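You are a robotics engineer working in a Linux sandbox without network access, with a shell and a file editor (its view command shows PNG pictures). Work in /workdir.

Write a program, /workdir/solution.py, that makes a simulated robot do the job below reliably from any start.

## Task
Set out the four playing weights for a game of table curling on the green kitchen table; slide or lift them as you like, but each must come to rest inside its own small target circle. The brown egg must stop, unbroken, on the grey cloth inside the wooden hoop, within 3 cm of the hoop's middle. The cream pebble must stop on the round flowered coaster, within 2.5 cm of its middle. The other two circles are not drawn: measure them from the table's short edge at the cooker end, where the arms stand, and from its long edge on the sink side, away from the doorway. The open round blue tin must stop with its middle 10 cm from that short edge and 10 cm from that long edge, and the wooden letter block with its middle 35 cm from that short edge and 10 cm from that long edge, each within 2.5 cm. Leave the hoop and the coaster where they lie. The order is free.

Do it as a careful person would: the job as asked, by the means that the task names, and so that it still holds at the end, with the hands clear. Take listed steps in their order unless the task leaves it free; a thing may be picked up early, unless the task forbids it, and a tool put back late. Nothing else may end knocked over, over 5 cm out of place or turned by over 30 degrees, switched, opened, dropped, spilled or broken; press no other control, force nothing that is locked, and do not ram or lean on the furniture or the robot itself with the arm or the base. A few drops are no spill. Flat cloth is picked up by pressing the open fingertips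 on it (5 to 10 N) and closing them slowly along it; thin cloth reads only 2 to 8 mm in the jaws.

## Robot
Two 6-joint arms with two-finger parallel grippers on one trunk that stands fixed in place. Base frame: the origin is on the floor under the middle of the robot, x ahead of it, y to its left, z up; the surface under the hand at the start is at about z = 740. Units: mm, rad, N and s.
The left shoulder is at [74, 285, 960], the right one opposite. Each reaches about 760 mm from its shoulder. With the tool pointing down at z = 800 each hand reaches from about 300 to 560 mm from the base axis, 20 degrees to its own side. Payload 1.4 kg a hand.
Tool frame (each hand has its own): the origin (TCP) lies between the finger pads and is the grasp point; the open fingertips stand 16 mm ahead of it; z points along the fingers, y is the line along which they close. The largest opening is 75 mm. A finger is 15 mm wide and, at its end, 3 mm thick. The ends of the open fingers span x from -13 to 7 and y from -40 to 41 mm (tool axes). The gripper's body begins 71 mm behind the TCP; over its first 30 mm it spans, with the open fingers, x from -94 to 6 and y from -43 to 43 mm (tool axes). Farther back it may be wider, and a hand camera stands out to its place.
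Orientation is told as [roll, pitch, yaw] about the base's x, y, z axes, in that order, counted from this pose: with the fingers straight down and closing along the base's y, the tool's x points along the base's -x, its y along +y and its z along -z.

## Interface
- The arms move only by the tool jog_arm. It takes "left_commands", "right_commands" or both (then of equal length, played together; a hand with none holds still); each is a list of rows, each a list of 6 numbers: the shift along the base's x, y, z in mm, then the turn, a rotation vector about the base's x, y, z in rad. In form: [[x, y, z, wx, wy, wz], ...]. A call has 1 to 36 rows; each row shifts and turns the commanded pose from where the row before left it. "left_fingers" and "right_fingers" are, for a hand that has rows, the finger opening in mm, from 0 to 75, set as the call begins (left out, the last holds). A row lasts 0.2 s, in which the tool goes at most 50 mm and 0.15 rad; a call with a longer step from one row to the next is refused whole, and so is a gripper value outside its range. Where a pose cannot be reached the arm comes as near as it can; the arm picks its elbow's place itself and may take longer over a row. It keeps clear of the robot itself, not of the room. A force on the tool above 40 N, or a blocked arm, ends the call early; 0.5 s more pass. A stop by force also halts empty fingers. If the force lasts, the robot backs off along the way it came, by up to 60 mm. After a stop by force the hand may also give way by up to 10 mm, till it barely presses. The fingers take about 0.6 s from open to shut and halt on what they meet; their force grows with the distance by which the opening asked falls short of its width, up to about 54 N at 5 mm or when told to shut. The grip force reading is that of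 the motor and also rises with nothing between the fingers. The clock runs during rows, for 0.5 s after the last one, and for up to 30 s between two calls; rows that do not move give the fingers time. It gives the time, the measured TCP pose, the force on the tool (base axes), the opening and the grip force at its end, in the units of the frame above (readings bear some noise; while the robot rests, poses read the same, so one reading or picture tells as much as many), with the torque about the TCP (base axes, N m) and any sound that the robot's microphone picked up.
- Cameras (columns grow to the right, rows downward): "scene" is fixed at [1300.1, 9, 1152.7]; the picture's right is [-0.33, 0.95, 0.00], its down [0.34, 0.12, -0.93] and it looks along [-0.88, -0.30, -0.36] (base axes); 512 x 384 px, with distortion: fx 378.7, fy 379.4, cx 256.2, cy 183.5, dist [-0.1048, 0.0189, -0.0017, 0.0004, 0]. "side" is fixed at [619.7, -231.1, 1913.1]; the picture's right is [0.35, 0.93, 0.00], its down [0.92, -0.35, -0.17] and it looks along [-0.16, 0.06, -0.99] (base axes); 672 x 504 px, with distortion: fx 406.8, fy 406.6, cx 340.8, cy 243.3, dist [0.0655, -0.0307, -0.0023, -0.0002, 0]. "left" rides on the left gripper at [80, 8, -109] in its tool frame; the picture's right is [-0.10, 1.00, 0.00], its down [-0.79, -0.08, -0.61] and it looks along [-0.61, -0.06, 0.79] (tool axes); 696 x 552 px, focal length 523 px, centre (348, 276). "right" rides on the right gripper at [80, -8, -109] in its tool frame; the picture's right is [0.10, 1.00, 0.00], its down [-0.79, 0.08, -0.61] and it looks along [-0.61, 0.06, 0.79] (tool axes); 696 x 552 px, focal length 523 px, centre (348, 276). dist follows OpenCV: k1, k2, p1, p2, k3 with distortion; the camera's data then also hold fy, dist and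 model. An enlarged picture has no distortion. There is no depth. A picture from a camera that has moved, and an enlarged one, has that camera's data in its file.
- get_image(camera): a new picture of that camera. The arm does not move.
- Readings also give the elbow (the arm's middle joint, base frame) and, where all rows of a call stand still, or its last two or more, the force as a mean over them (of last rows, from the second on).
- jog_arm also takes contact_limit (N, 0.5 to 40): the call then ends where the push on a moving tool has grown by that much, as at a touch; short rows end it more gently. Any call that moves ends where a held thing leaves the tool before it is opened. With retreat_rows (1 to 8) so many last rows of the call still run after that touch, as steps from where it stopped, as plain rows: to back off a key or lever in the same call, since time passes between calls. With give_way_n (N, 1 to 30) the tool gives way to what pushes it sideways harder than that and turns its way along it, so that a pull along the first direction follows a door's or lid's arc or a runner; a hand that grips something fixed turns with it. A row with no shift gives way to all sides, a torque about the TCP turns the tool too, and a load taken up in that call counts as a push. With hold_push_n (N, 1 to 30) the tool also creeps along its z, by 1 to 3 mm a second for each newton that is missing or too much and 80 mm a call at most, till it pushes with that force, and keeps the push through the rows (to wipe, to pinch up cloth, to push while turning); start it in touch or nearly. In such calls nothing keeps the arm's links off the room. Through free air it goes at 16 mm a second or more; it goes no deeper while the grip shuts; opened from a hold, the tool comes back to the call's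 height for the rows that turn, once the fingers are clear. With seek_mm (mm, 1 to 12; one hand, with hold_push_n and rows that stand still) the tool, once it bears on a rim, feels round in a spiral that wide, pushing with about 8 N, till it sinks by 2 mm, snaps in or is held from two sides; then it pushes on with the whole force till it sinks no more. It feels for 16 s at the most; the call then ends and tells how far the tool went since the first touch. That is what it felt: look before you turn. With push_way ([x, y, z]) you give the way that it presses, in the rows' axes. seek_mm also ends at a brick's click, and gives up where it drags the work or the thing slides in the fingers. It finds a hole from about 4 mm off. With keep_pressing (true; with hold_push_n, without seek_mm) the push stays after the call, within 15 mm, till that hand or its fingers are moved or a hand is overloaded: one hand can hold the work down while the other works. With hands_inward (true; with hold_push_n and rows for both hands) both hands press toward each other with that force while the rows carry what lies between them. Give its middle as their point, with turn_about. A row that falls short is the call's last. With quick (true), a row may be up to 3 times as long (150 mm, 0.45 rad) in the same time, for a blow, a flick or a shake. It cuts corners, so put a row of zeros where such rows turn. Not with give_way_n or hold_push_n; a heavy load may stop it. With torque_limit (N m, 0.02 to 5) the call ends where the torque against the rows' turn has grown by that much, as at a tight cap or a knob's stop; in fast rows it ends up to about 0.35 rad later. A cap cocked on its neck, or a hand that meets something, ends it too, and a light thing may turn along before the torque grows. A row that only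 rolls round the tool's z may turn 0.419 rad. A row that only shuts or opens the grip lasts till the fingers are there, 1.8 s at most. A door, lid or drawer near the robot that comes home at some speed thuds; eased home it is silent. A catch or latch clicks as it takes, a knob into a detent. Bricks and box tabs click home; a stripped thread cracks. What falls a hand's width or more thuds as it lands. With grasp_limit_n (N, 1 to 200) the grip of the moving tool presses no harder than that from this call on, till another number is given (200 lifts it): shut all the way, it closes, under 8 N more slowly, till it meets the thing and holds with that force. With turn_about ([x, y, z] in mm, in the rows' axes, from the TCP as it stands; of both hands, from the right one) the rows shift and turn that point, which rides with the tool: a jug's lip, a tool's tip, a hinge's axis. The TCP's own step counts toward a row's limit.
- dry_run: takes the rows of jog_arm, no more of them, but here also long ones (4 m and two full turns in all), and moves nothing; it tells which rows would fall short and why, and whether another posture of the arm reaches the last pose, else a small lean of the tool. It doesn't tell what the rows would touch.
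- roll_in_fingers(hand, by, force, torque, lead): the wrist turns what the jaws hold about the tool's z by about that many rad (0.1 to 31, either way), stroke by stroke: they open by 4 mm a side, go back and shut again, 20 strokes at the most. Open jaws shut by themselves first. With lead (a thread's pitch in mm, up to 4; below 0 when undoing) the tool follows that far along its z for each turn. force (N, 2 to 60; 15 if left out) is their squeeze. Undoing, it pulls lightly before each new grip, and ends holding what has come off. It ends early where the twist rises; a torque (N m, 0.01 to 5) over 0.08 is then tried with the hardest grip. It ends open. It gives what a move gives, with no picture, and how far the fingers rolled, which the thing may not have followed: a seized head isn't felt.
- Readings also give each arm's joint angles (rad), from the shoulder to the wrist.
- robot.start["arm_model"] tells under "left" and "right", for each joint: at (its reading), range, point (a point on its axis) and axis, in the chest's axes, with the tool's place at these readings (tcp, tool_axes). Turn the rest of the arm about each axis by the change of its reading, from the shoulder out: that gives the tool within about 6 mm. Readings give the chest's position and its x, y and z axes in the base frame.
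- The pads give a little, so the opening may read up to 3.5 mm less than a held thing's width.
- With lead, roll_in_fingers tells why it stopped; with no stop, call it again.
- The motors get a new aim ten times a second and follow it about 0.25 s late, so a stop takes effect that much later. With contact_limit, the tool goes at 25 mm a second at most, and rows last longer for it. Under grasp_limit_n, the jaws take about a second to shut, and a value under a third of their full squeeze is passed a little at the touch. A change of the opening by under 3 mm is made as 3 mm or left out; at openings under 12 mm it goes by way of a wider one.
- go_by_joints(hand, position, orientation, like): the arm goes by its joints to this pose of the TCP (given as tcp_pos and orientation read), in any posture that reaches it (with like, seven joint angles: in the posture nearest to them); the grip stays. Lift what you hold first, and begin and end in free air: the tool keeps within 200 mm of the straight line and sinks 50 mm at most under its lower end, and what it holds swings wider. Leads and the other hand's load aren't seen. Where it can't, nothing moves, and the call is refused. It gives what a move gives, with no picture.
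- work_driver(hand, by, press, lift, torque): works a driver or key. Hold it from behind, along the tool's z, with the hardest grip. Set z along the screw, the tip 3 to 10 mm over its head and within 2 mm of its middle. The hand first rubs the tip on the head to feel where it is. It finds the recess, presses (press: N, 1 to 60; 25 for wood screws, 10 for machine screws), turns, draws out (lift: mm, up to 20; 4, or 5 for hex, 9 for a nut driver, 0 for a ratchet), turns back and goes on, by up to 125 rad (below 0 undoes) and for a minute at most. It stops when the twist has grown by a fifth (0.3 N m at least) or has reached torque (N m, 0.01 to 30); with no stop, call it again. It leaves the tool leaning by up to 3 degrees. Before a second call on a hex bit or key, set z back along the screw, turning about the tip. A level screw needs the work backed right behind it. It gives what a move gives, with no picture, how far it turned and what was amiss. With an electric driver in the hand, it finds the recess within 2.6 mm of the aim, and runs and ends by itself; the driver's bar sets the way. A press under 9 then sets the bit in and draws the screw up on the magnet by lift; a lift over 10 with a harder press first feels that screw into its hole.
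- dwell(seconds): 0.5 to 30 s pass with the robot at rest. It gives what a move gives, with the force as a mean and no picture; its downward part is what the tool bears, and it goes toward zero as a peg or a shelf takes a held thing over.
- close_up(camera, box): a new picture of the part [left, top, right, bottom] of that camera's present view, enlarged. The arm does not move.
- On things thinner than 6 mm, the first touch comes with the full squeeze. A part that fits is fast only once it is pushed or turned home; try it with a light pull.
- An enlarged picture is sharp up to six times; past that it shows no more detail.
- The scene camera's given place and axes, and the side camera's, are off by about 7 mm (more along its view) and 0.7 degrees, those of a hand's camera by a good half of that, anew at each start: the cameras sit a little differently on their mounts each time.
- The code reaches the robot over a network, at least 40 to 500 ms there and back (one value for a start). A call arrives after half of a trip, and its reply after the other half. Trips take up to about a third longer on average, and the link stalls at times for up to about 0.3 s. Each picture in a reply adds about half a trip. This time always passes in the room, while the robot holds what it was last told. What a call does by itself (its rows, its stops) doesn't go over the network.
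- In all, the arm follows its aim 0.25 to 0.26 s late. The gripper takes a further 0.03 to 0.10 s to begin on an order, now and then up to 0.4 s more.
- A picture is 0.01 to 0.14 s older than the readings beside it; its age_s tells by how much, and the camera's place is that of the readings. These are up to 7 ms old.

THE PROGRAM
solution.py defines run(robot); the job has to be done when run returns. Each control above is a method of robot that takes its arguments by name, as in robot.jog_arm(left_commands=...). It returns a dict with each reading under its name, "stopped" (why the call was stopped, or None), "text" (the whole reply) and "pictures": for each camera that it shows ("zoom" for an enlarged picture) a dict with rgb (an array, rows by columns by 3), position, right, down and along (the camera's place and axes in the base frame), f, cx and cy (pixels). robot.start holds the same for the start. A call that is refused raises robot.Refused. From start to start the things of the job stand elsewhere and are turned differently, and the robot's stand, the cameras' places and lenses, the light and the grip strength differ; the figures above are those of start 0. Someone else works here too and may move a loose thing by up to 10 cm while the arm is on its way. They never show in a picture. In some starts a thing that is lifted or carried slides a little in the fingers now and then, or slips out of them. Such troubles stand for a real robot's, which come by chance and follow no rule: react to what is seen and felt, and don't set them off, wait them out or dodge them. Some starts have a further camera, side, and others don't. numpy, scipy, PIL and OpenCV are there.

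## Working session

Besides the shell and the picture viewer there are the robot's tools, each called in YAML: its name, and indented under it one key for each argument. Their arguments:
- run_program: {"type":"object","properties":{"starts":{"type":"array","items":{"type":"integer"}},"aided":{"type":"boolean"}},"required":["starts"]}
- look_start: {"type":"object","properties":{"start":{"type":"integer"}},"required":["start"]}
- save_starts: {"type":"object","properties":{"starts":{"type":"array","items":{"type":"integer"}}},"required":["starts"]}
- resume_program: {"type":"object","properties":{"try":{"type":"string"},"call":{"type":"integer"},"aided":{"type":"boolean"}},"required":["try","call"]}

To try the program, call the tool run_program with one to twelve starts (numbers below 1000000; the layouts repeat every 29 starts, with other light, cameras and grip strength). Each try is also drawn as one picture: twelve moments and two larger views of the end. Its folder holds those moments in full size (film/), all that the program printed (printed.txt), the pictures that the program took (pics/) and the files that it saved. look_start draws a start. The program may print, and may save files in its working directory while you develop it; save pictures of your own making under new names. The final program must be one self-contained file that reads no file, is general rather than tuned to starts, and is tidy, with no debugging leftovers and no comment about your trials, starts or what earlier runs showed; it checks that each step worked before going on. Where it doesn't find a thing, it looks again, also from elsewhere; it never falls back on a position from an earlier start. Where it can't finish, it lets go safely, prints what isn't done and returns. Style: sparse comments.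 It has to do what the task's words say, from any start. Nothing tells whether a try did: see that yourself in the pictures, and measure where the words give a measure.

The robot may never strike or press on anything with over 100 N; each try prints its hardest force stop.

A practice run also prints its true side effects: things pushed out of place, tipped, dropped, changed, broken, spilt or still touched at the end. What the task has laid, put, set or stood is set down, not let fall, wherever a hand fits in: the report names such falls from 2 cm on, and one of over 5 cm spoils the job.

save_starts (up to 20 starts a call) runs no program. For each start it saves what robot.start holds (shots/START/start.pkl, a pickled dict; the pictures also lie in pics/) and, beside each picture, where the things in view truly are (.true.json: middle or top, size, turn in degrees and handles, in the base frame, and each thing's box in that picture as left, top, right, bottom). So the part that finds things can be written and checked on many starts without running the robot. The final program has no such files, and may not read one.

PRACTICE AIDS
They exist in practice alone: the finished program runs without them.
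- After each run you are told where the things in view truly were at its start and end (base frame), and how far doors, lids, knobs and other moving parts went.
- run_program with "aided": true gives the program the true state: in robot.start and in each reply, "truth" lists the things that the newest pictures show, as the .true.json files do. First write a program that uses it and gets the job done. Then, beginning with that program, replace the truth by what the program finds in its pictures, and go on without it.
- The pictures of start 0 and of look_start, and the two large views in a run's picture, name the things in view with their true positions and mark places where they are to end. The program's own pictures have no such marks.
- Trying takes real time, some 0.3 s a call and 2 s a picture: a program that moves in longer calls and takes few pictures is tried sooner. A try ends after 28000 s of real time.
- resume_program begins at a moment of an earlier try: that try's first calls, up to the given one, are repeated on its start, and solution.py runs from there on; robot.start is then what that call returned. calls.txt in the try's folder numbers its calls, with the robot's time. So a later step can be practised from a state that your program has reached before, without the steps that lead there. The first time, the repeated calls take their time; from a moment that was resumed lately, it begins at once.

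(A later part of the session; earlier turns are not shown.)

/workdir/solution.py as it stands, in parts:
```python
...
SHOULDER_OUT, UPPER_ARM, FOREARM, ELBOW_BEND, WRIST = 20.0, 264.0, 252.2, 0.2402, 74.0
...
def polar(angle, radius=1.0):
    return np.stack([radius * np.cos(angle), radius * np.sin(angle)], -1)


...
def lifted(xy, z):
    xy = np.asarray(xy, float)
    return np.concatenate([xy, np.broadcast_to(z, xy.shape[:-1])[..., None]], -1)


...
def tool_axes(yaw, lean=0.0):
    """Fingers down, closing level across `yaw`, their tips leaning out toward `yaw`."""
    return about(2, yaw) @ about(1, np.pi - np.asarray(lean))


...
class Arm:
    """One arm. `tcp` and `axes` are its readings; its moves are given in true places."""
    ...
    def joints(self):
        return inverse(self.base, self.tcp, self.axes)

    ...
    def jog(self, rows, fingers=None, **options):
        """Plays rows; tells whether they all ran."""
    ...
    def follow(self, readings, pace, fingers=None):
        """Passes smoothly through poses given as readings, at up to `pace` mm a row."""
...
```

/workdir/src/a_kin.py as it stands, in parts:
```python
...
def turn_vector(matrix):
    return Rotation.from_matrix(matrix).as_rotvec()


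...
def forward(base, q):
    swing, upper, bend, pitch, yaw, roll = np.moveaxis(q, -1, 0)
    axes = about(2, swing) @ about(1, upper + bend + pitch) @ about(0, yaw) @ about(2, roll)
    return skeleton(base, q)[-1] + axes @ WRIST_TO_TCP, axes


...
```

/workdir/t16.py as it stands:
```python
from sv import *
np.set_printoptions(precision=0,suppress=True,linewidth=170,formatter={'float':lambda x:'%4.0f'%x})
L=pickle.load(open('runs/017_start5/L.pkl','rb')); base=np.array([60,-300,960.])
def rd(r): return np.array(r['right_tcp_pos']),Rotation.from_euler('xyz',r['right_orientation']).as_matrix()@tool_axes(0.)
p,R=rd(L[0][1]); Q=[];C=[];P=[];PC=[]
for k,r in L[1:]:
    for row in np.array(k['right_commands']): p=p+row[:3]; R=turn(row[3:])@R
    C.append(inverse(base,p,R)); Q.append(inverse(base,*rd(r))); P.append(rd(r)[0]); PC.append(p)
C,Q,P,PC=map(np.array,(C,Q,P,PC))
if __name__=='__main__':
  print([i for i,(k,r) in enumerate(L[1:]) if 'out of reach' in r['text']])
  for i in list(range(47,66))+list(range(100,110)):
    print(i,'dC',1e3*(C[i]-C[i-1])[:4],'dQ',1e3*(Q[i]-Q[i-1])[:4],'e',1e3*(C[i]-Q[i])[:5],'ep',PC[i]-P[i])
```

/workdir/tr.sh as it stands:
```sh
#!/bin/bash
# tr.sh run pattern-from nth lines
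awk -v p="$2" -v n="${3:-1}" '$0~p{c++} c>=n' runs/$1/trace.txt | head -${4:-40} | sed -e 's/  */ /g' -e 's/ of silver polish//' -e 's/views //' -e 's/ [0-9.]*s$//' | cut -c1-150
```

run_program:
  starts: [21,28,22,18,17]
  aided: true

```text
start 21: the program ran to its end; ended at 227 s after 147 calls; force stops 1, the hardest at 40 N; side effects: none; picture: runs/019_start21/film.png
truly, at the start (base frame, mm): egg middle [407.0, -253.0, 761.0], turned -19.0 degrees; darning hoop middle [727.0, -189.0, 744.0], turned 139.0 degrees; pebble middle [543.0, 27.0, 761.0], turned 90.0 degrees; cork coaster middle [587.0, 319.0, 742.0], turned -30.0 degrees; tin of silver polish middle [399.0, -100.0, 748.0], turned 133.0 degrees; kitchen table top [550.0, 125.0, 740.0], turned 90.0 degrees; alphabet block middle [586.0, -105.0, 758.0], turned -46.0 degrees; apple middle [430.0, 410.0, 781.0], turned 90.0 degrees; cereal bowl middle [430.0, 410.0, 774.0], turned 90.0 degrees
truly, at the end (base frame, mm): egg middle [735.0, -186.0, 760.0], turned -1.0 degrees; darning hoop middle [727.0, -189.0, 744.0], turned 139.0 degrees; pebble middle [588.0, 319.0, 765.0], turned -174.0 degrees; cork coaster middle [587.0, 319.0, 742.0], turned -30.0 degrees; tin of silver polish middle [336.0, -208.0, 748.0], turned 110.0 degrees; kitchen table top [550.0, 125.0, 740.0], turned 90.0 degrees; alphabet block middle [335.0, 43.0, 758.0], turned -40.0 degrees; apple middle [430.0, 410.0, 781.0], turned 90.0 degrees; cereal bowl middle [430.0, 410.0, 774.0], turned 90.0 degrees
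TRUE [1, 9, 2, 1] tries [1, 1, 1, 1] seeks 0 fails 2 odd 1 miss [3.0, 12.0, 2.0, 4.0] cpu 120 mem 579

start 28: the program ran to its end; ended at 284 s after 164 calls; force stops 0; side effects: none; picture: runs/019_start28/film.png
truly, at the start (base frame, mm): egg middle [236.0, 143.0, 761.0], turned 20.0 degrees; darning hoop middle [398.0, -156.0, 744.0], turned -143.0 degrees; pebble middle [664.0, 163.0, 761.0], turned 0.0 degrees; cork coaster middle [708.0, -18.0, 742.0], turned 71.0 degrees; tin of silver polish middle [294.0, 57.0, 748.0], turned 69.0 degrees; kitchen table top [625.0, -100.0, 740.0], turned 0.0 degrees; alphabet block middle [490.0, 16.0, 758.0], turned 48.0 degrees
truly, at the end (base frame, mm): egg middle [407.0, -152.0, 760.0], turned -21.0 degrees; darning hoop middle [398.0, -156.0, 744.0], turned -143.0 degrees; pebble middle [707.0, -10.0, 765.0], turned -32.0 degrees; cork coaster middle [709.0, -19.0, 742.0], turned 71.0 degrees; tin of silver polish middle [296.0, 111.0, 748.0], turned 48.0 degrees; kitchen table top [625.0, -100.0, 740.0], turned 0.0 degrees; alphabet block middle [543.0, 115.0, 758.0], turned 70.0 degrees
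TRUE [9, 10, 6, 1] tries [2, 1, 2, 1] seeks 0 fails 2 odd 1 miss [8.0, 10.0, 6.0, 1.0] cpu 136 mem 577

start 22: the program ran to its end; ended at 305 s after 178 calls; force stops 0; side effects: none; picture: runs/019_start22/film.png
truly, at the start (base frame, mm): egg middle [265.0, -33.0, 761.0], turned -147.0 degrees; darning hoop middle [412.0, -255.0, 744.0], turned -89.0 degrees; pebble middle [666.0, 106.0, 761.0], turned 0.0 degrees; cork coaster middle [667.0, -104.0, 742.0], turned -135.0 degrees; tin of silver polish middle [416.0, 120.0, 748.0], turned -83.0 degrees; kitchen table top [675.0, -150.0, 740.0], turned 0.0 degrees; alphabet block middle [569.0, -171.0, 758.0], turned -2.0 degrees
truly, at the end (base frame, mm): egg middle [419.0, -255.0, 762.0], turned -167.0 degrees; darning hoop middle [412.0, -255.0, 744.0], turned -89.0 degrees; pebble middle [670.0, -101.0, 765.0], turned 25.0 degrees; cork coaster middle [669.0, -104.0, 742.0], turned -135.0 degrees; tin of silver polish middle [341.0, 67.0, 748.0], turned -133.0 degrees; kitchen table top [675.0, -150.0, 740.0], turned 0.0 degrees; alphabet block middle [583.0, 65.0, 758.0], turned 40.0 degrees
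TRUE [3, 7, 2, 10] tries [2, 1, 2, 1] seeks 0 fails 0 odd 0 miss [2.0, 5.0, 2.0, 11.0] cpu 129 mem 576

start 18: the program ran to its end; ended at 381 s after 178 calls; force stops 0; side effects: none; picture: runs/019_start18/film.png
truly, at the start (base frame, mm): egg middle [315.0, 18.0, 761.0], turned -59.0 degrees; darning hoop middle [274.0, -325.0, 744.0], turned 31.0 degrees; pebble middle [597.0, -102.0, 761.0], turned 0.0 degrees; cork coaster middle [718.0, -202.0, 742.0], turned 92.0 degrees; tin of silver polish middle [581.0, 61.0, 748.0], turned -89.0 degrees; kitchen table top [625.0, -150.0, 740.0], turned 0.0 degrees; alphabet block middle [501.0, -198.0, 758.0], turned 45.0 degrees
truly, at the end (base frame, mm): egg middle [269.0, -329.0, 760.0], turned 175.0 degrees; darning hoop middle [274.0, -325.0, 744.0], turned 31.0 degrees; pebble middle [710.0, -203.0, 765.0], turned 9.0 degrees; cork coaster middle [710.0, -205.0, 742.0], turned 93.0 degrees; tin of silver polish middle [291.0, 66.0, 748.0], turned -143.0 degrees; kitchen table top [625.0, -150.0, 740.0], turned 0.0 degrees; alphabet block middle [542.0, 67.0, 758.0], turned 39.0 degrees
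TRUE [2, 6, 2, 2] tries [2, 1, 2, 1] seeks 1 fails 6 odd 0 miss [2.0, 7.0, 2.0, 4.0] cpu 141 mem 576

start 17: the program ran to its end; ended at 281 s after 137 calls; force stops 0; side effects: none; picture: runs/019_start17/film.png
truly, at the start (base frame, mm): egg middle [298.0, 123.0, 761.0], turned 104.0 degrees; darning hoop middle [315.0, -77.0, 744.0], turned 176.0 degrees; pebble middle [728.0, 164.0, 761.0], turned 0.0 degrees; cork coaster middle [647.0, -18.0, 742.0], turned 135.0 degrees; tin of silver polish middle [416.0, 68.0, 748.0], turned 162.0 degrees; kitchen table top [675.0, -100.0, 740.0], turned 0.0 degrees; alphabet block middle [537.0, 37.0, 758.0], turned -172.0 degrees
truly, at the end (base frame, mm): egg middle [315.0, -82.0, 762.0], turned 117.0 degrees; darning hoop middle [315.0, -77.0, 744.0], turned 176.0 degrees; pebble middle [650.0, -20.0, 765.0], turned -53.0 degrees; cork coaster middle [648.0, -18.0, 742.0], turned 135.0 degrees; tin of silver polish middle [342.0, 115.0, 748.0], turned 151.0 degrees; kitchen table top [675.0, -100.0, 740.0], turned 0.0 degrees; alphabet block middle [589.0, 117.0, 758.0], turned 160.0 degrees
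TRUE [3, 5, 1, 4] tries [1, 1, 1, 1] seeks 1 fails 2 odd 0 miss [2.0, 4.0, 2.0, 2.0] cpu 119 mem 578
```

```bash
cd /workdir && python sm.py 019
```

```text
start17 | peb L46s7y2 w58 f-coa | egg L0y-72 w42 | tin L0y-30 w66 | blo L20y9 w35 | I f-blo seek-block
start18 BAD-mug91@67.5 | peb R46y0 w59 mv-mug75 f-coa BAD-tin17@115.9 | egg R0y109 w42 f-peb | tin L28y-30 NO74 | tin L20y10 w66 | blo R28y45 f-peb BAD-coa24@280.5 w35 BAD-mug47@291.3 f-peb | peb R46y11 w59 | I f-peb seek-pebble
start21 | peb L28y-86 w59 f-coa f-coa | egg R46y-13 w42 | tin R0y30 w65 | blo R20y42 w35 FORCE | I
start22 | peb L35s7y-2* w57 | peb R35y-2 w59 | egg R0y31 w42 | tin L0y-30 NO74 | tin L0y10 w66 | blo R35y0 w35 | I
start28 | peb L56s12y2 w59 reach nofit f-coa f-coa | peb L56s16y-32 NO75 | egg R10y59 w48 | tin L0y-50 NO74 | tin L0y-10 w66 | blo L10y-39 w35 | I
```

```bash
cd /workdir && grep -n -B9 -A5 -m1 "force on" runs/019_start21/trace.txt | sed -e 's/  */ /g' -e 's/ of silver polish//' | cut -c1-200; echo; ./tr.sh 019_start28 ROUTE 1 44 | grep -v "fit True" | cut -c1-120
```

```text
152- 211.0 jog r 6 [-83.2 50. 3.6] went [-82. 48.9 3.1] F [6.2, 5.0, -2.5] w 35.6 16.9 
153- 211.0 TRUTH alphabet block [419. -10. 773.] -> [334. 41. 770.] tilt 1
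154- 212.8 jog r 6 [-86.8 50.6 0.1] went [-87.3 51.8 1.5] F [2.3, 2.1, -2.7] w 35.6 16.6 
155- 212.8 fit True [(96, 113, 1.0), (213, 219, 1.2)] [ 0.2 -0. -1.3] [-0.4 -0.2 -0.1]
156- 212.8 TRUTH alphabet block [334. 41. 770.] -> [336. 44. 762.] tilt 3
157- 215.5 jog r 7 [ 0.3 -1.5 -20.1] went [ 2.5 2.2 -8.6] F [0.8, -0.2, 1.9] w 35.6 16.1 
158- 217.0 jog r 5 [ -2.1 -3.4 -11.7] went [-0.4 -2.1 -4.2] F [-3.0, -3.1, 5.5] w 35.6 16.5 
159- 218.2 jog r 3 [-1.7 -1.3 -7.5] went [ 0.5 0.8 -1.4] F [-4.6, -4.0, 9.5] w 35.6 16.4 
160- 219.1 jog r 2 [0. 0. 0.] went [-0.7 -0.3 -7.9] F [-0.1, -0.5, 2.0] w 55.4 0.1 56.0
161: 219.1 ODD {'stopped': 'stopped in row 1 (right hand): the force on the tool passed its limit at 40 N (the readings are from after the stop); the commanded pose is now the measured one'}
162- 221.1 jog r 7 [-16.5 -18.9 92.5] went [-16.9 -19.9 86.7] F [1.7, 1.5, -1.5] w 55.4 0.1 
163- 221.1 fit True [(182, 206, 0.8), (396, 400, 0.7)] [-0.6 0.8 -0.1] [-0.2 -0.1 0. ]
164- 221.1 locate block OK [0.57] views [34] moved [1.8 4. ] err [3.5 1.3] yaw 50 0.1s
165- 221.1 DONE block miss 4.4
166- 221.1 INSPECT

 100.7 ROUTE cost 4.9 height 20 length 175
 100.7 TRUTH pebble [664. 164. 762.] -> [660. 165. 762.] tilt 2
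 103.5 jog l 3 [-0.2 -0.6 19.7] went [-3.5 0.9 2.3] F [3.1, -2.0, -4.2] w 59.1 43.2 
 103.5 TRUTH pebble [660. 165. 762.] -> [653. 168. 763.] tilt 4
 104.7 jog l 3 [ 3.3 -1.5 17.4] went [-6.9 1.5 2.1] F [3.6, -0.9, -4.9] w 59.1 42.8 
 104.7 TRUTH pebble [653. 168. 763.] -> [656. 166. 770.] tilt 3
 105.9 jog l 3 [10.2 -3. 15.3] went [ 3.9 -0.4 6.1] F [-2.4, -0.1, -5.1] w 59.1 42.3 
 105.9 TRUTH pebble [656. 166. 770.] -> [661. 165. 776.] tilt 1
 106.9 jog l 2 [ 6.3 -2.6 9.2] went [ 4.7 -2.2 5.9] F [-2.7, 0.9, -3.6] w 59.1 43.0 
 106.9 TRUTH pebble [661. 165. 776.] -> [691. 81. 800.] tilt 2
 108.7 jog l 6 [ 19.9 -86.2 2.5] went [ 28.6 -84.6 22.5] F [-10.4, 4.9, 0.2] w 59.1 42.9 
 108.7 TRUTH pebble [691. 81. 800.] -> [710. -6. 787.] tilt 1
 110.8 jog l 7 [ 10.5 -88.3 -20.7] went [ 16.6 -85.2 -10.5] F [-4.1, 2.7, 1.2] w 59.1 43.0 
 110.8 ODD {'left hand out of reach, approached as far as the arm can': 'row 7 (row 7: the arm is stretched; short by 4.
 110.8 TRUTH pebble [710. -6. 787.] -> [708. -5. 781.] tilt 0
 110.8 fit False [] [0. 0. 0.] [0. 0. 0.]
 110.8 locate coaster FAIL [0.02] [18] moved [0. 0.] err [ 1.6 -3.4] yaw 0
 110.8 locate coaster FAIL [0.04, 0.0] [18, 19] moved [0. 0.] err [ 1.6 -3.4] yaw 0
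 110.8 TRUTH pebble [708. -5. 782.] -> [702. -7. 765.] tilt 0
 113.3 jog l 3 [ -5.1 -3.2 -10.9] went [ -7. -1.8 -21.3] F [-0.3, 0.5, -0.9] w 59.1 42.8 
 113.3 TRUTH pebble [702. -7. 765.] -> [707. -10. 766.] tilt 1
 114.5 jog l 3 [ 0.8 -1.3 -9. ] went [10.4 -5. 20.4] F [-1.1, 0.8, 2.0] w 59.1 42.4 
 117.4 jog l 11 [ -9.6 3.7 -29.4] went [ -6.4 2.5 -22.6] F [-1.6, 1.6, 2.4] w 59.1 42.8 
 118.6 jog l 3 [-3.2 1.2 -6.8] went [-0.1 -0.7 0.3] F [-2.2, 2.3, 3.2] w 59.1 42.4 
 119.8 jog l 2 [0. 0. 0.] went [-3.9 2.2 -7.8] F [-2.3, 0.4, 1.3] w 75.1 0.1 75.0
 121.7 jog l 6 [-45.8 27.5 59.7] went [-52.8 26.9 36.8] F [5.5, -2.8, -1.0] w 75.1 0.1 
 122.7 jog l 2 [ 7. 0.6 22.9] went [ 5.6 -0.6 22. ] F [3.0, -1.5, -2.2] w 75.1 0.1 
 122.7 locate pebble OK [0.5] [20] moved [-2.4 6.5] err [-4.4 -4. ] yaw -32
 122.7 locate coaster OK [0.47] [20] moved [ 3.9 -4.9] err [4.5 0.5] yaw 0
 122.7 DONE pebble miss 17.3
 122.7 SHIFT pebble left lean 56 short 16 yaw -32 [712.1 -7.4] -> [722.9 -20.9]
 126.8 jog l 4 [-6.2 14. 10.8] went [-2.3 9.8 32.9] F [1.3, -2.0, 2.9] w 75.1 0.1 75.0
 126.8 locate pebble OK [0.39, 0.39] [21] moved [ 3.4 -1.4] err [-0.9 -2.5] yaw -35
 131.2 jog l 5 [ 19.4 -9.5 -49. ] went [ 16.6 -8. -55.1] F [-8.3, 3.8, 2.2] w 75.1 0.0 
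 132.1 jog l 1 [ 2.6 -1.6 6.3] went [ 4.2 -1.2 8.1] F [0.3, -0.7, -0.8] w 75.1 0.0 
 132.1 locate pebble OK [0.49] [22] moved [ 4.7 -4.1] err [3.8 1.5] yaw -35
 136.5 jog l 10 [ 32. -22.4 -39.9] went [ 34. -20.6 -31.7] F [-1.6, 1.7, 3.3] w 75.1 0.0 
 137.5 jog l 2 [-2.2 -2.4 -8.2] went [ -4.9 1. -14.4] F [2.3, -1.3, -0.3] w 75.1 0.0 
 138.6 jog l 2 [ 2.7 -3.4 6.2] went [ 7.1 -6.4 17.9] F [-1.1, 1.2, 2.9] w 75.1 0.1 
 138.6 TAKE False width 75.1 left [ -4.4 2.9 -12. ]
 139.6 jog l 2 [0. 0. 0.] went [-3.8 1.4 -6.3] F [-0.8, 0.6, 2.3] w 75.1 0.0 75.0
```

View /workdir/runs/019_start21/film.png

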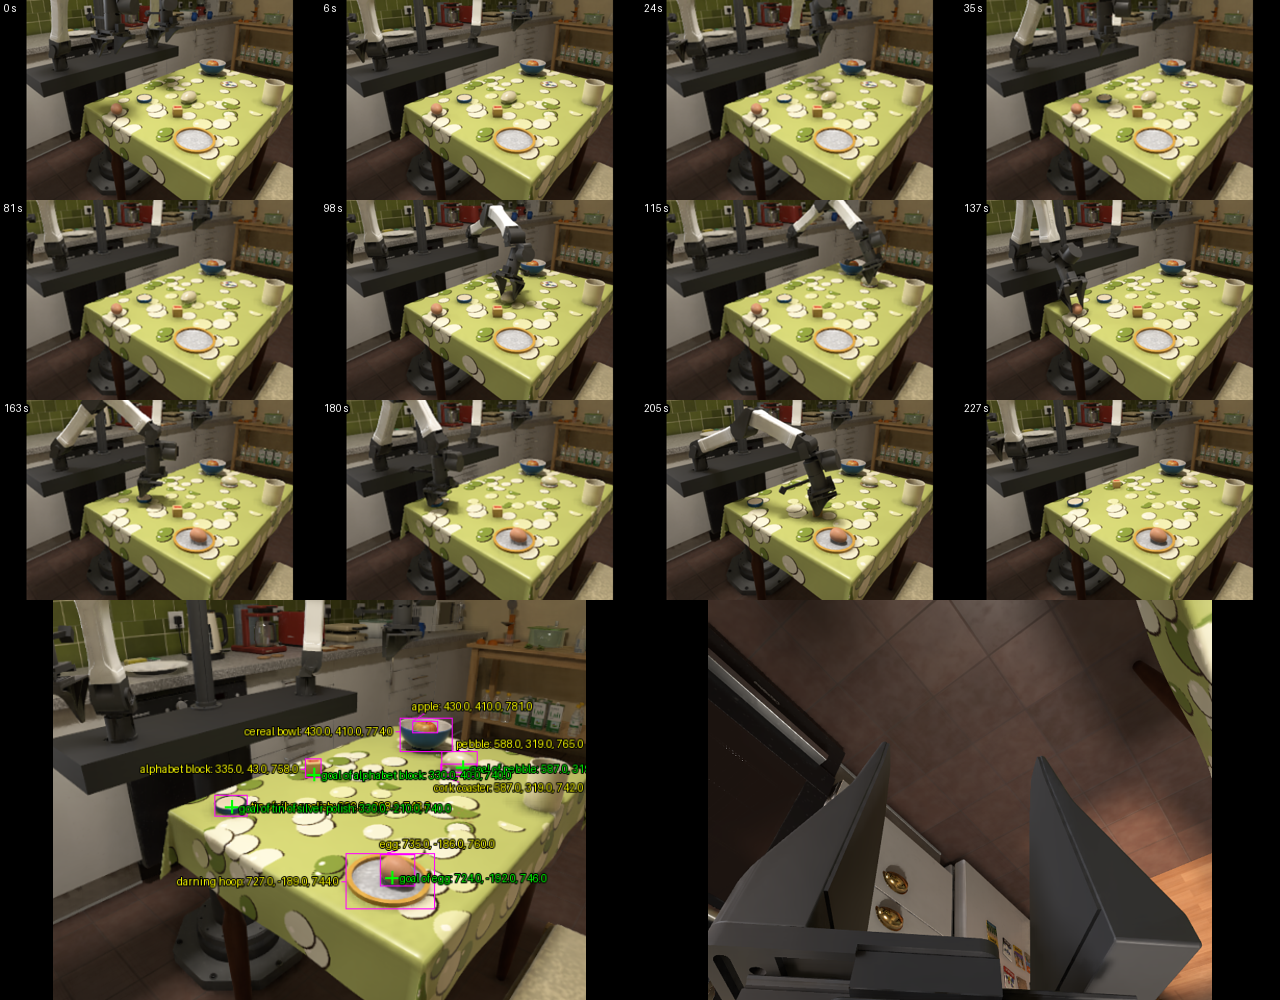

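```bash
cd /workdir && cat src/[a-c]_*.py > solution.py; cat >> solution.py <<'E'

def run(robot):
    np.set_printoptions(precision=0,suppress=True)
    arm=Arm(robot,'left'); ax=tool_axes(-0.3,0.977)
    arm.follow([(lifted(arm.base[:2]+polar(-0.05,560),900),tool_axes(-0.05,0.977))],30)
    ax=tool_axes(0.0,0.977)
    arm.follow([(lifted(arm.base[:2]+polar(0.0,698),790),ax)],15); arm.jog(np.zeros((5,6)))
    for n in (1,3,8):
        out=[]
        for d in ((0,0,8),(0,0,-8),(0,0,-8),(0,0,8),(6,0,0),(-6,0,0),(0,8,0),(0,-8,0)):
            p=arm.tcp; ok=arm.jog(np.tile(np.r_[np.array(d)/n,0,0,0],(n,1))); z=[arm.tcp[2]-p[2]]
            for k in range(2): arm.jog(np.zeros((1,6))); z.append(arm.tcp[2]-p[2])
            out.append(f"{d}{'' if ok else '!'} {np.array(z)}")
        print(n,round(arm.joints()[2]-ELBOW_BEND,2),' '.join(out))
E
```

```text
(no output)
```

run_program:
  starts: [28,5]
  aided: true

```text
start 28: the program ran to its end; ended at 84 s after 75 calls; force stops 0; side effects: none; picture: runs/020_start28/film.png
truly, at the start (base frame, mm): egg middle [236.0, 143.0, 761.0], turned 20.0 degrees; darning hoop middle [398.0, -156.0, 744.0], turned -143.0 degrees; pebble middle [664.0, 163.0, 761.0], turned 0.0 degrees; cork coaster middle [708.0, -18.0, 742.0], turned 71.0 degrees; tin of silver polish middle [294.0, 57.0, 748.0], turned 69.0 degrees; kitchen table top [625.0, -100.0, 740.0], turned 0.0 degrees; alphabet block middle [490.0, 16.0, 758.0], turned 48.0 degrees
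truly, at the end (base frame, mm): egg middle [236.0, 143.0, 761.0], turned 20.0 degrees; darning hoop middle [398.0, -156.0, 744.0], turned -143.0 degrees; pebble middle [664.0, 163.0, 761.0], turned 0.0 degrees; cork coaster middle [708.0, -18.0, 742.0], turned 71.0 degrees; tin of silver polish middle [294.0, 57.0, 748.0], turned 69.0 degrees; kitchen table top [625.0, -100.0, 740.0], turned 0.0 degrees; alphabet block middle [490.0, 16.0, 758.0], turned 48.0 degrees; apple middle [910.0, 20.0, 781.0], turned 0.0 degrees; cereal bowl middle [910.0, 20.0, 774.0], turned 0.0 degrees
1 0.38 (0, 0, 8) [2. 1. 1.] (0, 0, -8) [-2. -2. -2.] (0, 0, -8) [-12. -12. -12.] (0, 0, 8) [1. 0. 0.] (6, 0, 0) [19. 19. 19.] (-6, 0, 0) [-32. -27. -27.] (0, 8, 0) [0. 0. 0.] (0, -8, 0) [1. 1. 1.]
3 0.38 (0, 0, 8) [7. 6. 6.] (0, 0, -8) [1. 1. 1.] (0, 0, -8) [2. 2. 2.] (0, 0, 8) [1. 0. 0.] (6, 0, 0) [11. 11. 11.] (-6, 0, 0) [-23. -23. -23.] (0, 8, 0) [4. 4. 4.] (0, -8, 0) [-0. -0. -0.]
8 0.39 (0, 0, 8) [6. 6. 6.] (0, 0, -8) [-1. -0. -0.] (0, 0, -8) [1. 1. 1.] (0, 0, 8) [1. 1. 1.] (6, 0, 0) [11. 11. 11.] (-6, 0, 0) [-22. -22. -22.] (0, 8, 0) [1. 1. 1.] (0, -8, 0) [1. 1. 1.]

start 5: the program ran to its end; ended at 80 s after 75 calls; force stops 0; side effects: none; picture: runs/020_start5/film.png
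truly, at the start (base frame, mm): egg middle [343.0, 26.0, 761.0], turned 27.0 degrees; darning hoop middle [315.0, -155.0, 744.0], turned -85.0 degrees; pebble middle [737.0, 68.0, 761.0], turned 0.0 degrees; cork coaster middle [675.0, -141.0, 742.0], turned 26.0 degrees; tin of silver polish middle [444.0, 61.0, 748.0], turned -81.0 degrees; kitchen table top [625.0, -200.0, 740.0], turned 0.0 degrees; alphabet block middle [564.0, -54.0, 758.0], turned 36.0 degrees
truly, at the end (base frame, mm): egg middle [343.0, 26.0, 761.0], turned 27.0 degrees; darning hoop middle [315.0, -155.0, 744.0], turned -85.0 degrees; pebble middle [737.0, 68.0, 761.0], turned 0.0 degrees; cork coaster middle [675.0, -141.0, 742.0], turned 26.0 degrees; tin of silver polish middle [444.0, 61.0, 748.0], turned -81.0 degrees; kitchen table top [625.0, -200.0, 740.0], turned 0.0 degrees; alphabet block middle [564.0, -54.0, 758.0], turned 36.0 degrees; apple middle [910.0, -80.0, 781.0], turned 0.0 degrees; cereal bowl middle [910.0, -80.0, 774.0], turned 0.0 degrees
1 0.37 (0, 0, 8) [0. 1. 1.] (0, 0, -8) [2. 1. 1.] (0, 0, -8) [-10. -10. -10.] (0, 0, 8) [-0. -0. -0.] (6, 0, 0) [12. 13. 13.] (-6, 0, 0) [-29. -29. -29.] (0, 8, 0) [8. 9. 9.] (0, -8, 0) [-0. -0. -0.]
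3 0.38 (0, 0, 8) [4. 5. 5.] (0, 0, -8) [0. 1. 1.] (0, 0, -8) [1. 1. 1.] (0, 0, 8) [-0. -0. -0.] (6, 0, 0) [13. 13. 13.] (-6, 0, 0) [-23. -23. -23.] (0, 8, 0) [2. 1. 1.] (0, -8, 0) [1. 1. 1.]
8 0.38 (0, 0, 8) [8. 7. 7.] (0, 0, -8) [0. 0. 0.] (0, 0, -8) [2. 2. 2.] (0, 0, 8) [0. 0. 0.] (6, 0, 0) [9. 9. 9.] (-6, 0, 0) [-20. -20. -20.] (0, 8, 0) [1. 1. 1.] (0, -8, 0) [-0. -0. -0.]
```

```bash
cd /workdir && cat > t17.py <<'E'
from t16 import *
np.set_printoptions(precision=2,suppress=True,formatter=None)
def jac(q):
    tcp,axes=forward(base,q); m,t=forward(base,q+1e-4*np.eye(6)); return np.vstack([(m-tcp).T,turn_vector(t@axes.T).T])/1e-4
W=np.array([np.r_[np.array(r['right_ft_force'])/1000,r['right_ft_torque']] for k,r in L[1:]])
T=np.array([-jac(q).T@w for q,w in zip(Q,W)]); E=C-Q; dQ=np.diff(Q,axis=0,prepend=Q[:1])
for sl in (slice(2,46),slice(48,92),slice(95,138)):
  for j in range(5):
    A=np.c_[E[sl,j],np.ones(len(E[sl]))]; c=np.linalg.lstsq(A,T[sl,j],rcond=None)[0]; r=np.corrcoef(E[sl,j],T[sl,j])[0,1]
    up=dQ[sl,j]>0.006; dn=dQ[sl,j]<-0.006
    print(j,'K %.0f off %.2f r %.2f'%(c[0]/r,c[1],r),'tau+ %.2f±%.2f tau- %.2f±%.2f  max %.2f'%(T[sl,j][up].mean(),T[sl,j][up].std(),T[sl,j][dn].mean(),T[sl,j][dn].std(),np.abs(T[sl,j]).max()))
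  print()
E
python t17.py
```

```text
0 K 69 off 0.06 r 0.75 tau+ 0.28±0.24 tau- -0.26±0.07  max 0.58
1 K 62 off -0.10 r -0.06 tau+ -0.43±0.17 tau- -0.63±0.00  max 0.96
2 K 148 off -0.31 r 0.81 tau+ 0.79±0.50 tau- -0.99±0.88  max 2.18
3 K 155 off -0.16 r -0.40 tau+ -0.33±0.72 tau- 0.25±0.61  max 1.54
4 K 151 off -0.39 r -0.35 tau+ nan±nan tau- nan±nan  max 0.40

0 K 107 off 0.06 r 0.58 tau+ 0.26±0.38 tau- -0.35±0.34  max 0.94
1 K 100 off -0.42 r -0.44 tau+ -0.26±1.58 tau- 1.17±0.51  max 2.50
2 K 276 off -0.95 r 0.50 tau+ 2.89±0.74 tau- -1.65±1.53  max 4.15
3 K 330 off -1.02 r -0.44 tau+ -0.90±1.95 tau- 2.18±1.52  max 3.72
4 K 39 off 0.01 r -0.29 tau+ nan±nan tau- 0.05±0.00  max 0.29

0 K 104 off 0.01 r 0.52 tau+ 0.03±0.43 tau- -0.03±0.19  max 0.94
1 K 66 off -0.05 r -0.31 tau+ -0.54±1.11 tau- 0.70±0.38  max 1.98
2 K 155 off -0.12 r 0.71 tau+ 1.53±1.05 tau- -1.61±1.28  max 3.14
3 K 148 off 0.01 r -0.34 tau+ -1.73±0.87 tau- 1.25±1.03  max 2.94
4 K 21 off -0.00 r -0.21 tau+ 0.00±0.09 tau- -0.05±0.00  max 0.19
/workdir/t17.py:11: RuntimeWarning: Mean of empty slice.
  print(j,'K %.0f off %.2f r %.2f'%(c[0]/r,c[1],r),'tau+ %.2f±%.2f tau- %.2f±%.2f  max %.2f'%(T[sl,j][up].mean(),T[sl,j][up].std(),T[sl,j][dn].mean(),T[sl,j][dn].std(),np.abs(T[sl,j]).max()))
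numpy/_core/_methods.py:144: RuntimeWarning: invalid value encountered in scalar divide
  ret = ret.dtype.type(ret / rcount)
numpy/_core/_methods.py:222: RuntimeWarning: Degrees of freedom <= 0 for slice
  ret = _var(a, axis=axis, dtype=dtype, out=out, ddof=ddof,
numpy/_core/_methods.py:180: RuntimeWarning: invalid value encountered in divide
  arrmean = um.true_divide(arrmean, div, out=arrmean,
numpy/_core/_methods.py:214: RuntimeWarning: invalid value encountered in scalar divide
  ret = ret.dtype.type(ret / rcount)
```

```bash
cd /workdir && cat > t17.py <<'E'
from t16 import *
import warnings; warnings.simplefilter('ignore')
np.set_printoptions(precision=2,suppress=True,formatter=None)
def jac(q):
    tcp,axes=forward(base,q); m,t=forward(base,q+1e-4*np.eye(6)); return np.vstack([(m-tcp).T,turn_vector(t@axes.T).T])/1e-4
W=np.array([np.r_[np.array(r['right_ft_force'])/1000,r['right_ft_torque']] for k,r in L[1:]])
JA=np.array([r['right_joint angles'] for k,r in L[1:]]); print((JA-Q)[[10,60,120]])
E=C-Q; dQ=np.diff(Q,axis=0,prepend=Q[:1])
for i in range(50,62): print(i,(E[i]*1e3)[:4].round(),W[i,:3]*1e3,W[i,3:],-jac(Q[i]).T[:4]@W[i])
T=np.array([-jac(q).T@(w*[1,1,1,0,0,0]) for q,w in zip(Q,W)])
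for sl in (slice(2,46),slice(48,92),slice(95,138)):
  for j in range(3):
    A=np.c_[E[sl,j],np.ones(len(E[sl]))]; c=np.linalg.lstsq(A,T[sl,j],rcond=None)[0]; r=np.corrcoef(E[sl,j],T[sl,j])[0,1]
    up=dQ[sl,j]>0.006; dn=dQ[sl,j]<-0.006; e=E[sl,j]*1e3
    print(j,'K %.0f off %.2f r %.2f'%(c[0]/r,c[1],r),'tau+ %.2f±%.2f tau- %.2f±%.2f  e+ %.0f±%.0f e- %.0f±%.0f'%(T[sl,j][up].mean(),T[sl,j][up].std(),T[sl,j][dn].mean(),T[sl,j][dn].std(),e[up].mean(),e[up].std(),e[dn].mean(),e[dn].std()))
  print('Fz vs lag',np.polyfit((PC-P)[sl,2],W[sl,2]*1e3,1),np.corrcoef((PC-P)[sl,2],W[sl,2])[0,1])
E
python t17.py
```

```text
Traceback (most recent call last):
  File "/workdir/t17.py", line 7, in <module>
    JA=np.array([r['right_joint angles'] for k,r in L[1:]]); print((JA-Q)[[10,60,120]])
                                                                    ~~^~
ValueError: operands could not be broadcast together with shapes (138,7) (138,6) 
```

```bash
cd /workdir && sed -i '/^JA=/d' t17.py && python t17.py
```

```text
50 [ -4.   4.  18. -15.] [-8.9  0.7 -1.9] [-0.05 -0.04 -0.07] [ 0.23 -1.71 -2.5  -2.18]
51 [ -4.   4.  18. -15.] [-8.7  0.3 -1.4] [-0.03 -0.08 -0.04] [ 0.41 -1.38 -2.25 -2.05]
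52 [ -2.   5.  25. -25.] [-1.3  1.7  3.8] [-0.04  0.09 -0.07] [-0.8   1.84  0.77 -0.19]
53 [  6. -20.  20. -15.] [15.5 -2.3 -0.3] [0.03 0.06 0.1 ] [0.26 1.51 3.61 3.63]
54 [  5. -20.  13. -13.] [15.2 -2.2  0.2] [0.07 0.05 0.04] [0.33 1.8  3.92 3.6 ]
55 [  1. -17.   3.  -3.] [ 6.1 -1.2 -1.3] [ 0.03 -0.05  0.08] [0.24 0.01 1.18 1.44]
56 [  1. -17.   3.  -3.] [-0.5 -0.6 -2.2] [ 0.03 -0.03  0.  ] [ 0.36 -1.19 -0.77 -0.21]
57 [  1. -16.  10.  -8.] [-3.1  0.7 -1.6] [ 0.01 -0.04  0.03] [-0.24 -1.14 -1.23 -0.8 ]
58 [ -3. -20.  13. -12.] [14.9 -1.8 -0.1] [0.01 0.12 0.02] [0.14 1.48 3.64 3.43]
59 [ -3.  -7. -10.  -2.] [-12.4   1.8  -1.9] [ 0.01 -0.05 -0.01] [-0.27 -2.32 -3.69 -3.03]
60 [-2. 10. -2. -2.] [-15.5   2.1  -2.1] [ 0.01 -0.1   0.  ] [-0.29 -2.5  -4.15 -3.72]
61 [-2. 12. -5. -0.] [-8.9  0.7 -1.1] [ 0.02 -0.09  0.07] [ 0.05 -1.34 -2.31 -2.09]
0 K 78 off 0.06 r 0.79 tau+ 0.33±0.25 tau- -0.32±0.06  e+ 3±2 e- -5±1
1 K 65 off -0.09 r -0.06 tau+ -0.46±0.13 tau- -0.66±0.00  e+ 6±2 e- -17±0
2 K 150 off -0.31 r 0.82 tau+ 0.83±0.50 tau- -1.03±0.88  e+ 8±3 e- -5±3
Fz vs lag [-0.34  0.09] -0.7865925005466584
0 K 112 off 0.07 r 0.62 tau+ 0.32±0.39 tau- -0.41±0.34  e+ 3±3 e- -4±2
1 K 104 off -0.44 r -0.44 tau+ -0.27±1.64 tau- 1.24±0.54  e+ 9±4 e- -22±3
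2 K 282 off -0.98 r 0.51 tau+ 2.96±0.76 tau- -1.69±1.56  e+ 14±6 e- 4±8
Fz vs lag [-0.04 -0.4 ] -0.20821186850321574
0 K 109 off 0.00 r 0.58 tau+ 0.09±0.43 tau- -0.09±0.16  e+ 5±2 e- -3±1
1 K 69 off -0.04 r -0.32 tau+ -0.57±1.16 tau- 0.75±0.38  e+ 14±2 e- -15±6
2 K 160 off -0.12 r 0.71 tau+ 1.58±1.07 tau- -1.64±1.34  e+ 7±9 e- -7±8
Fz vs lag [-0.09 -0.16] -0.6040302316544908
```

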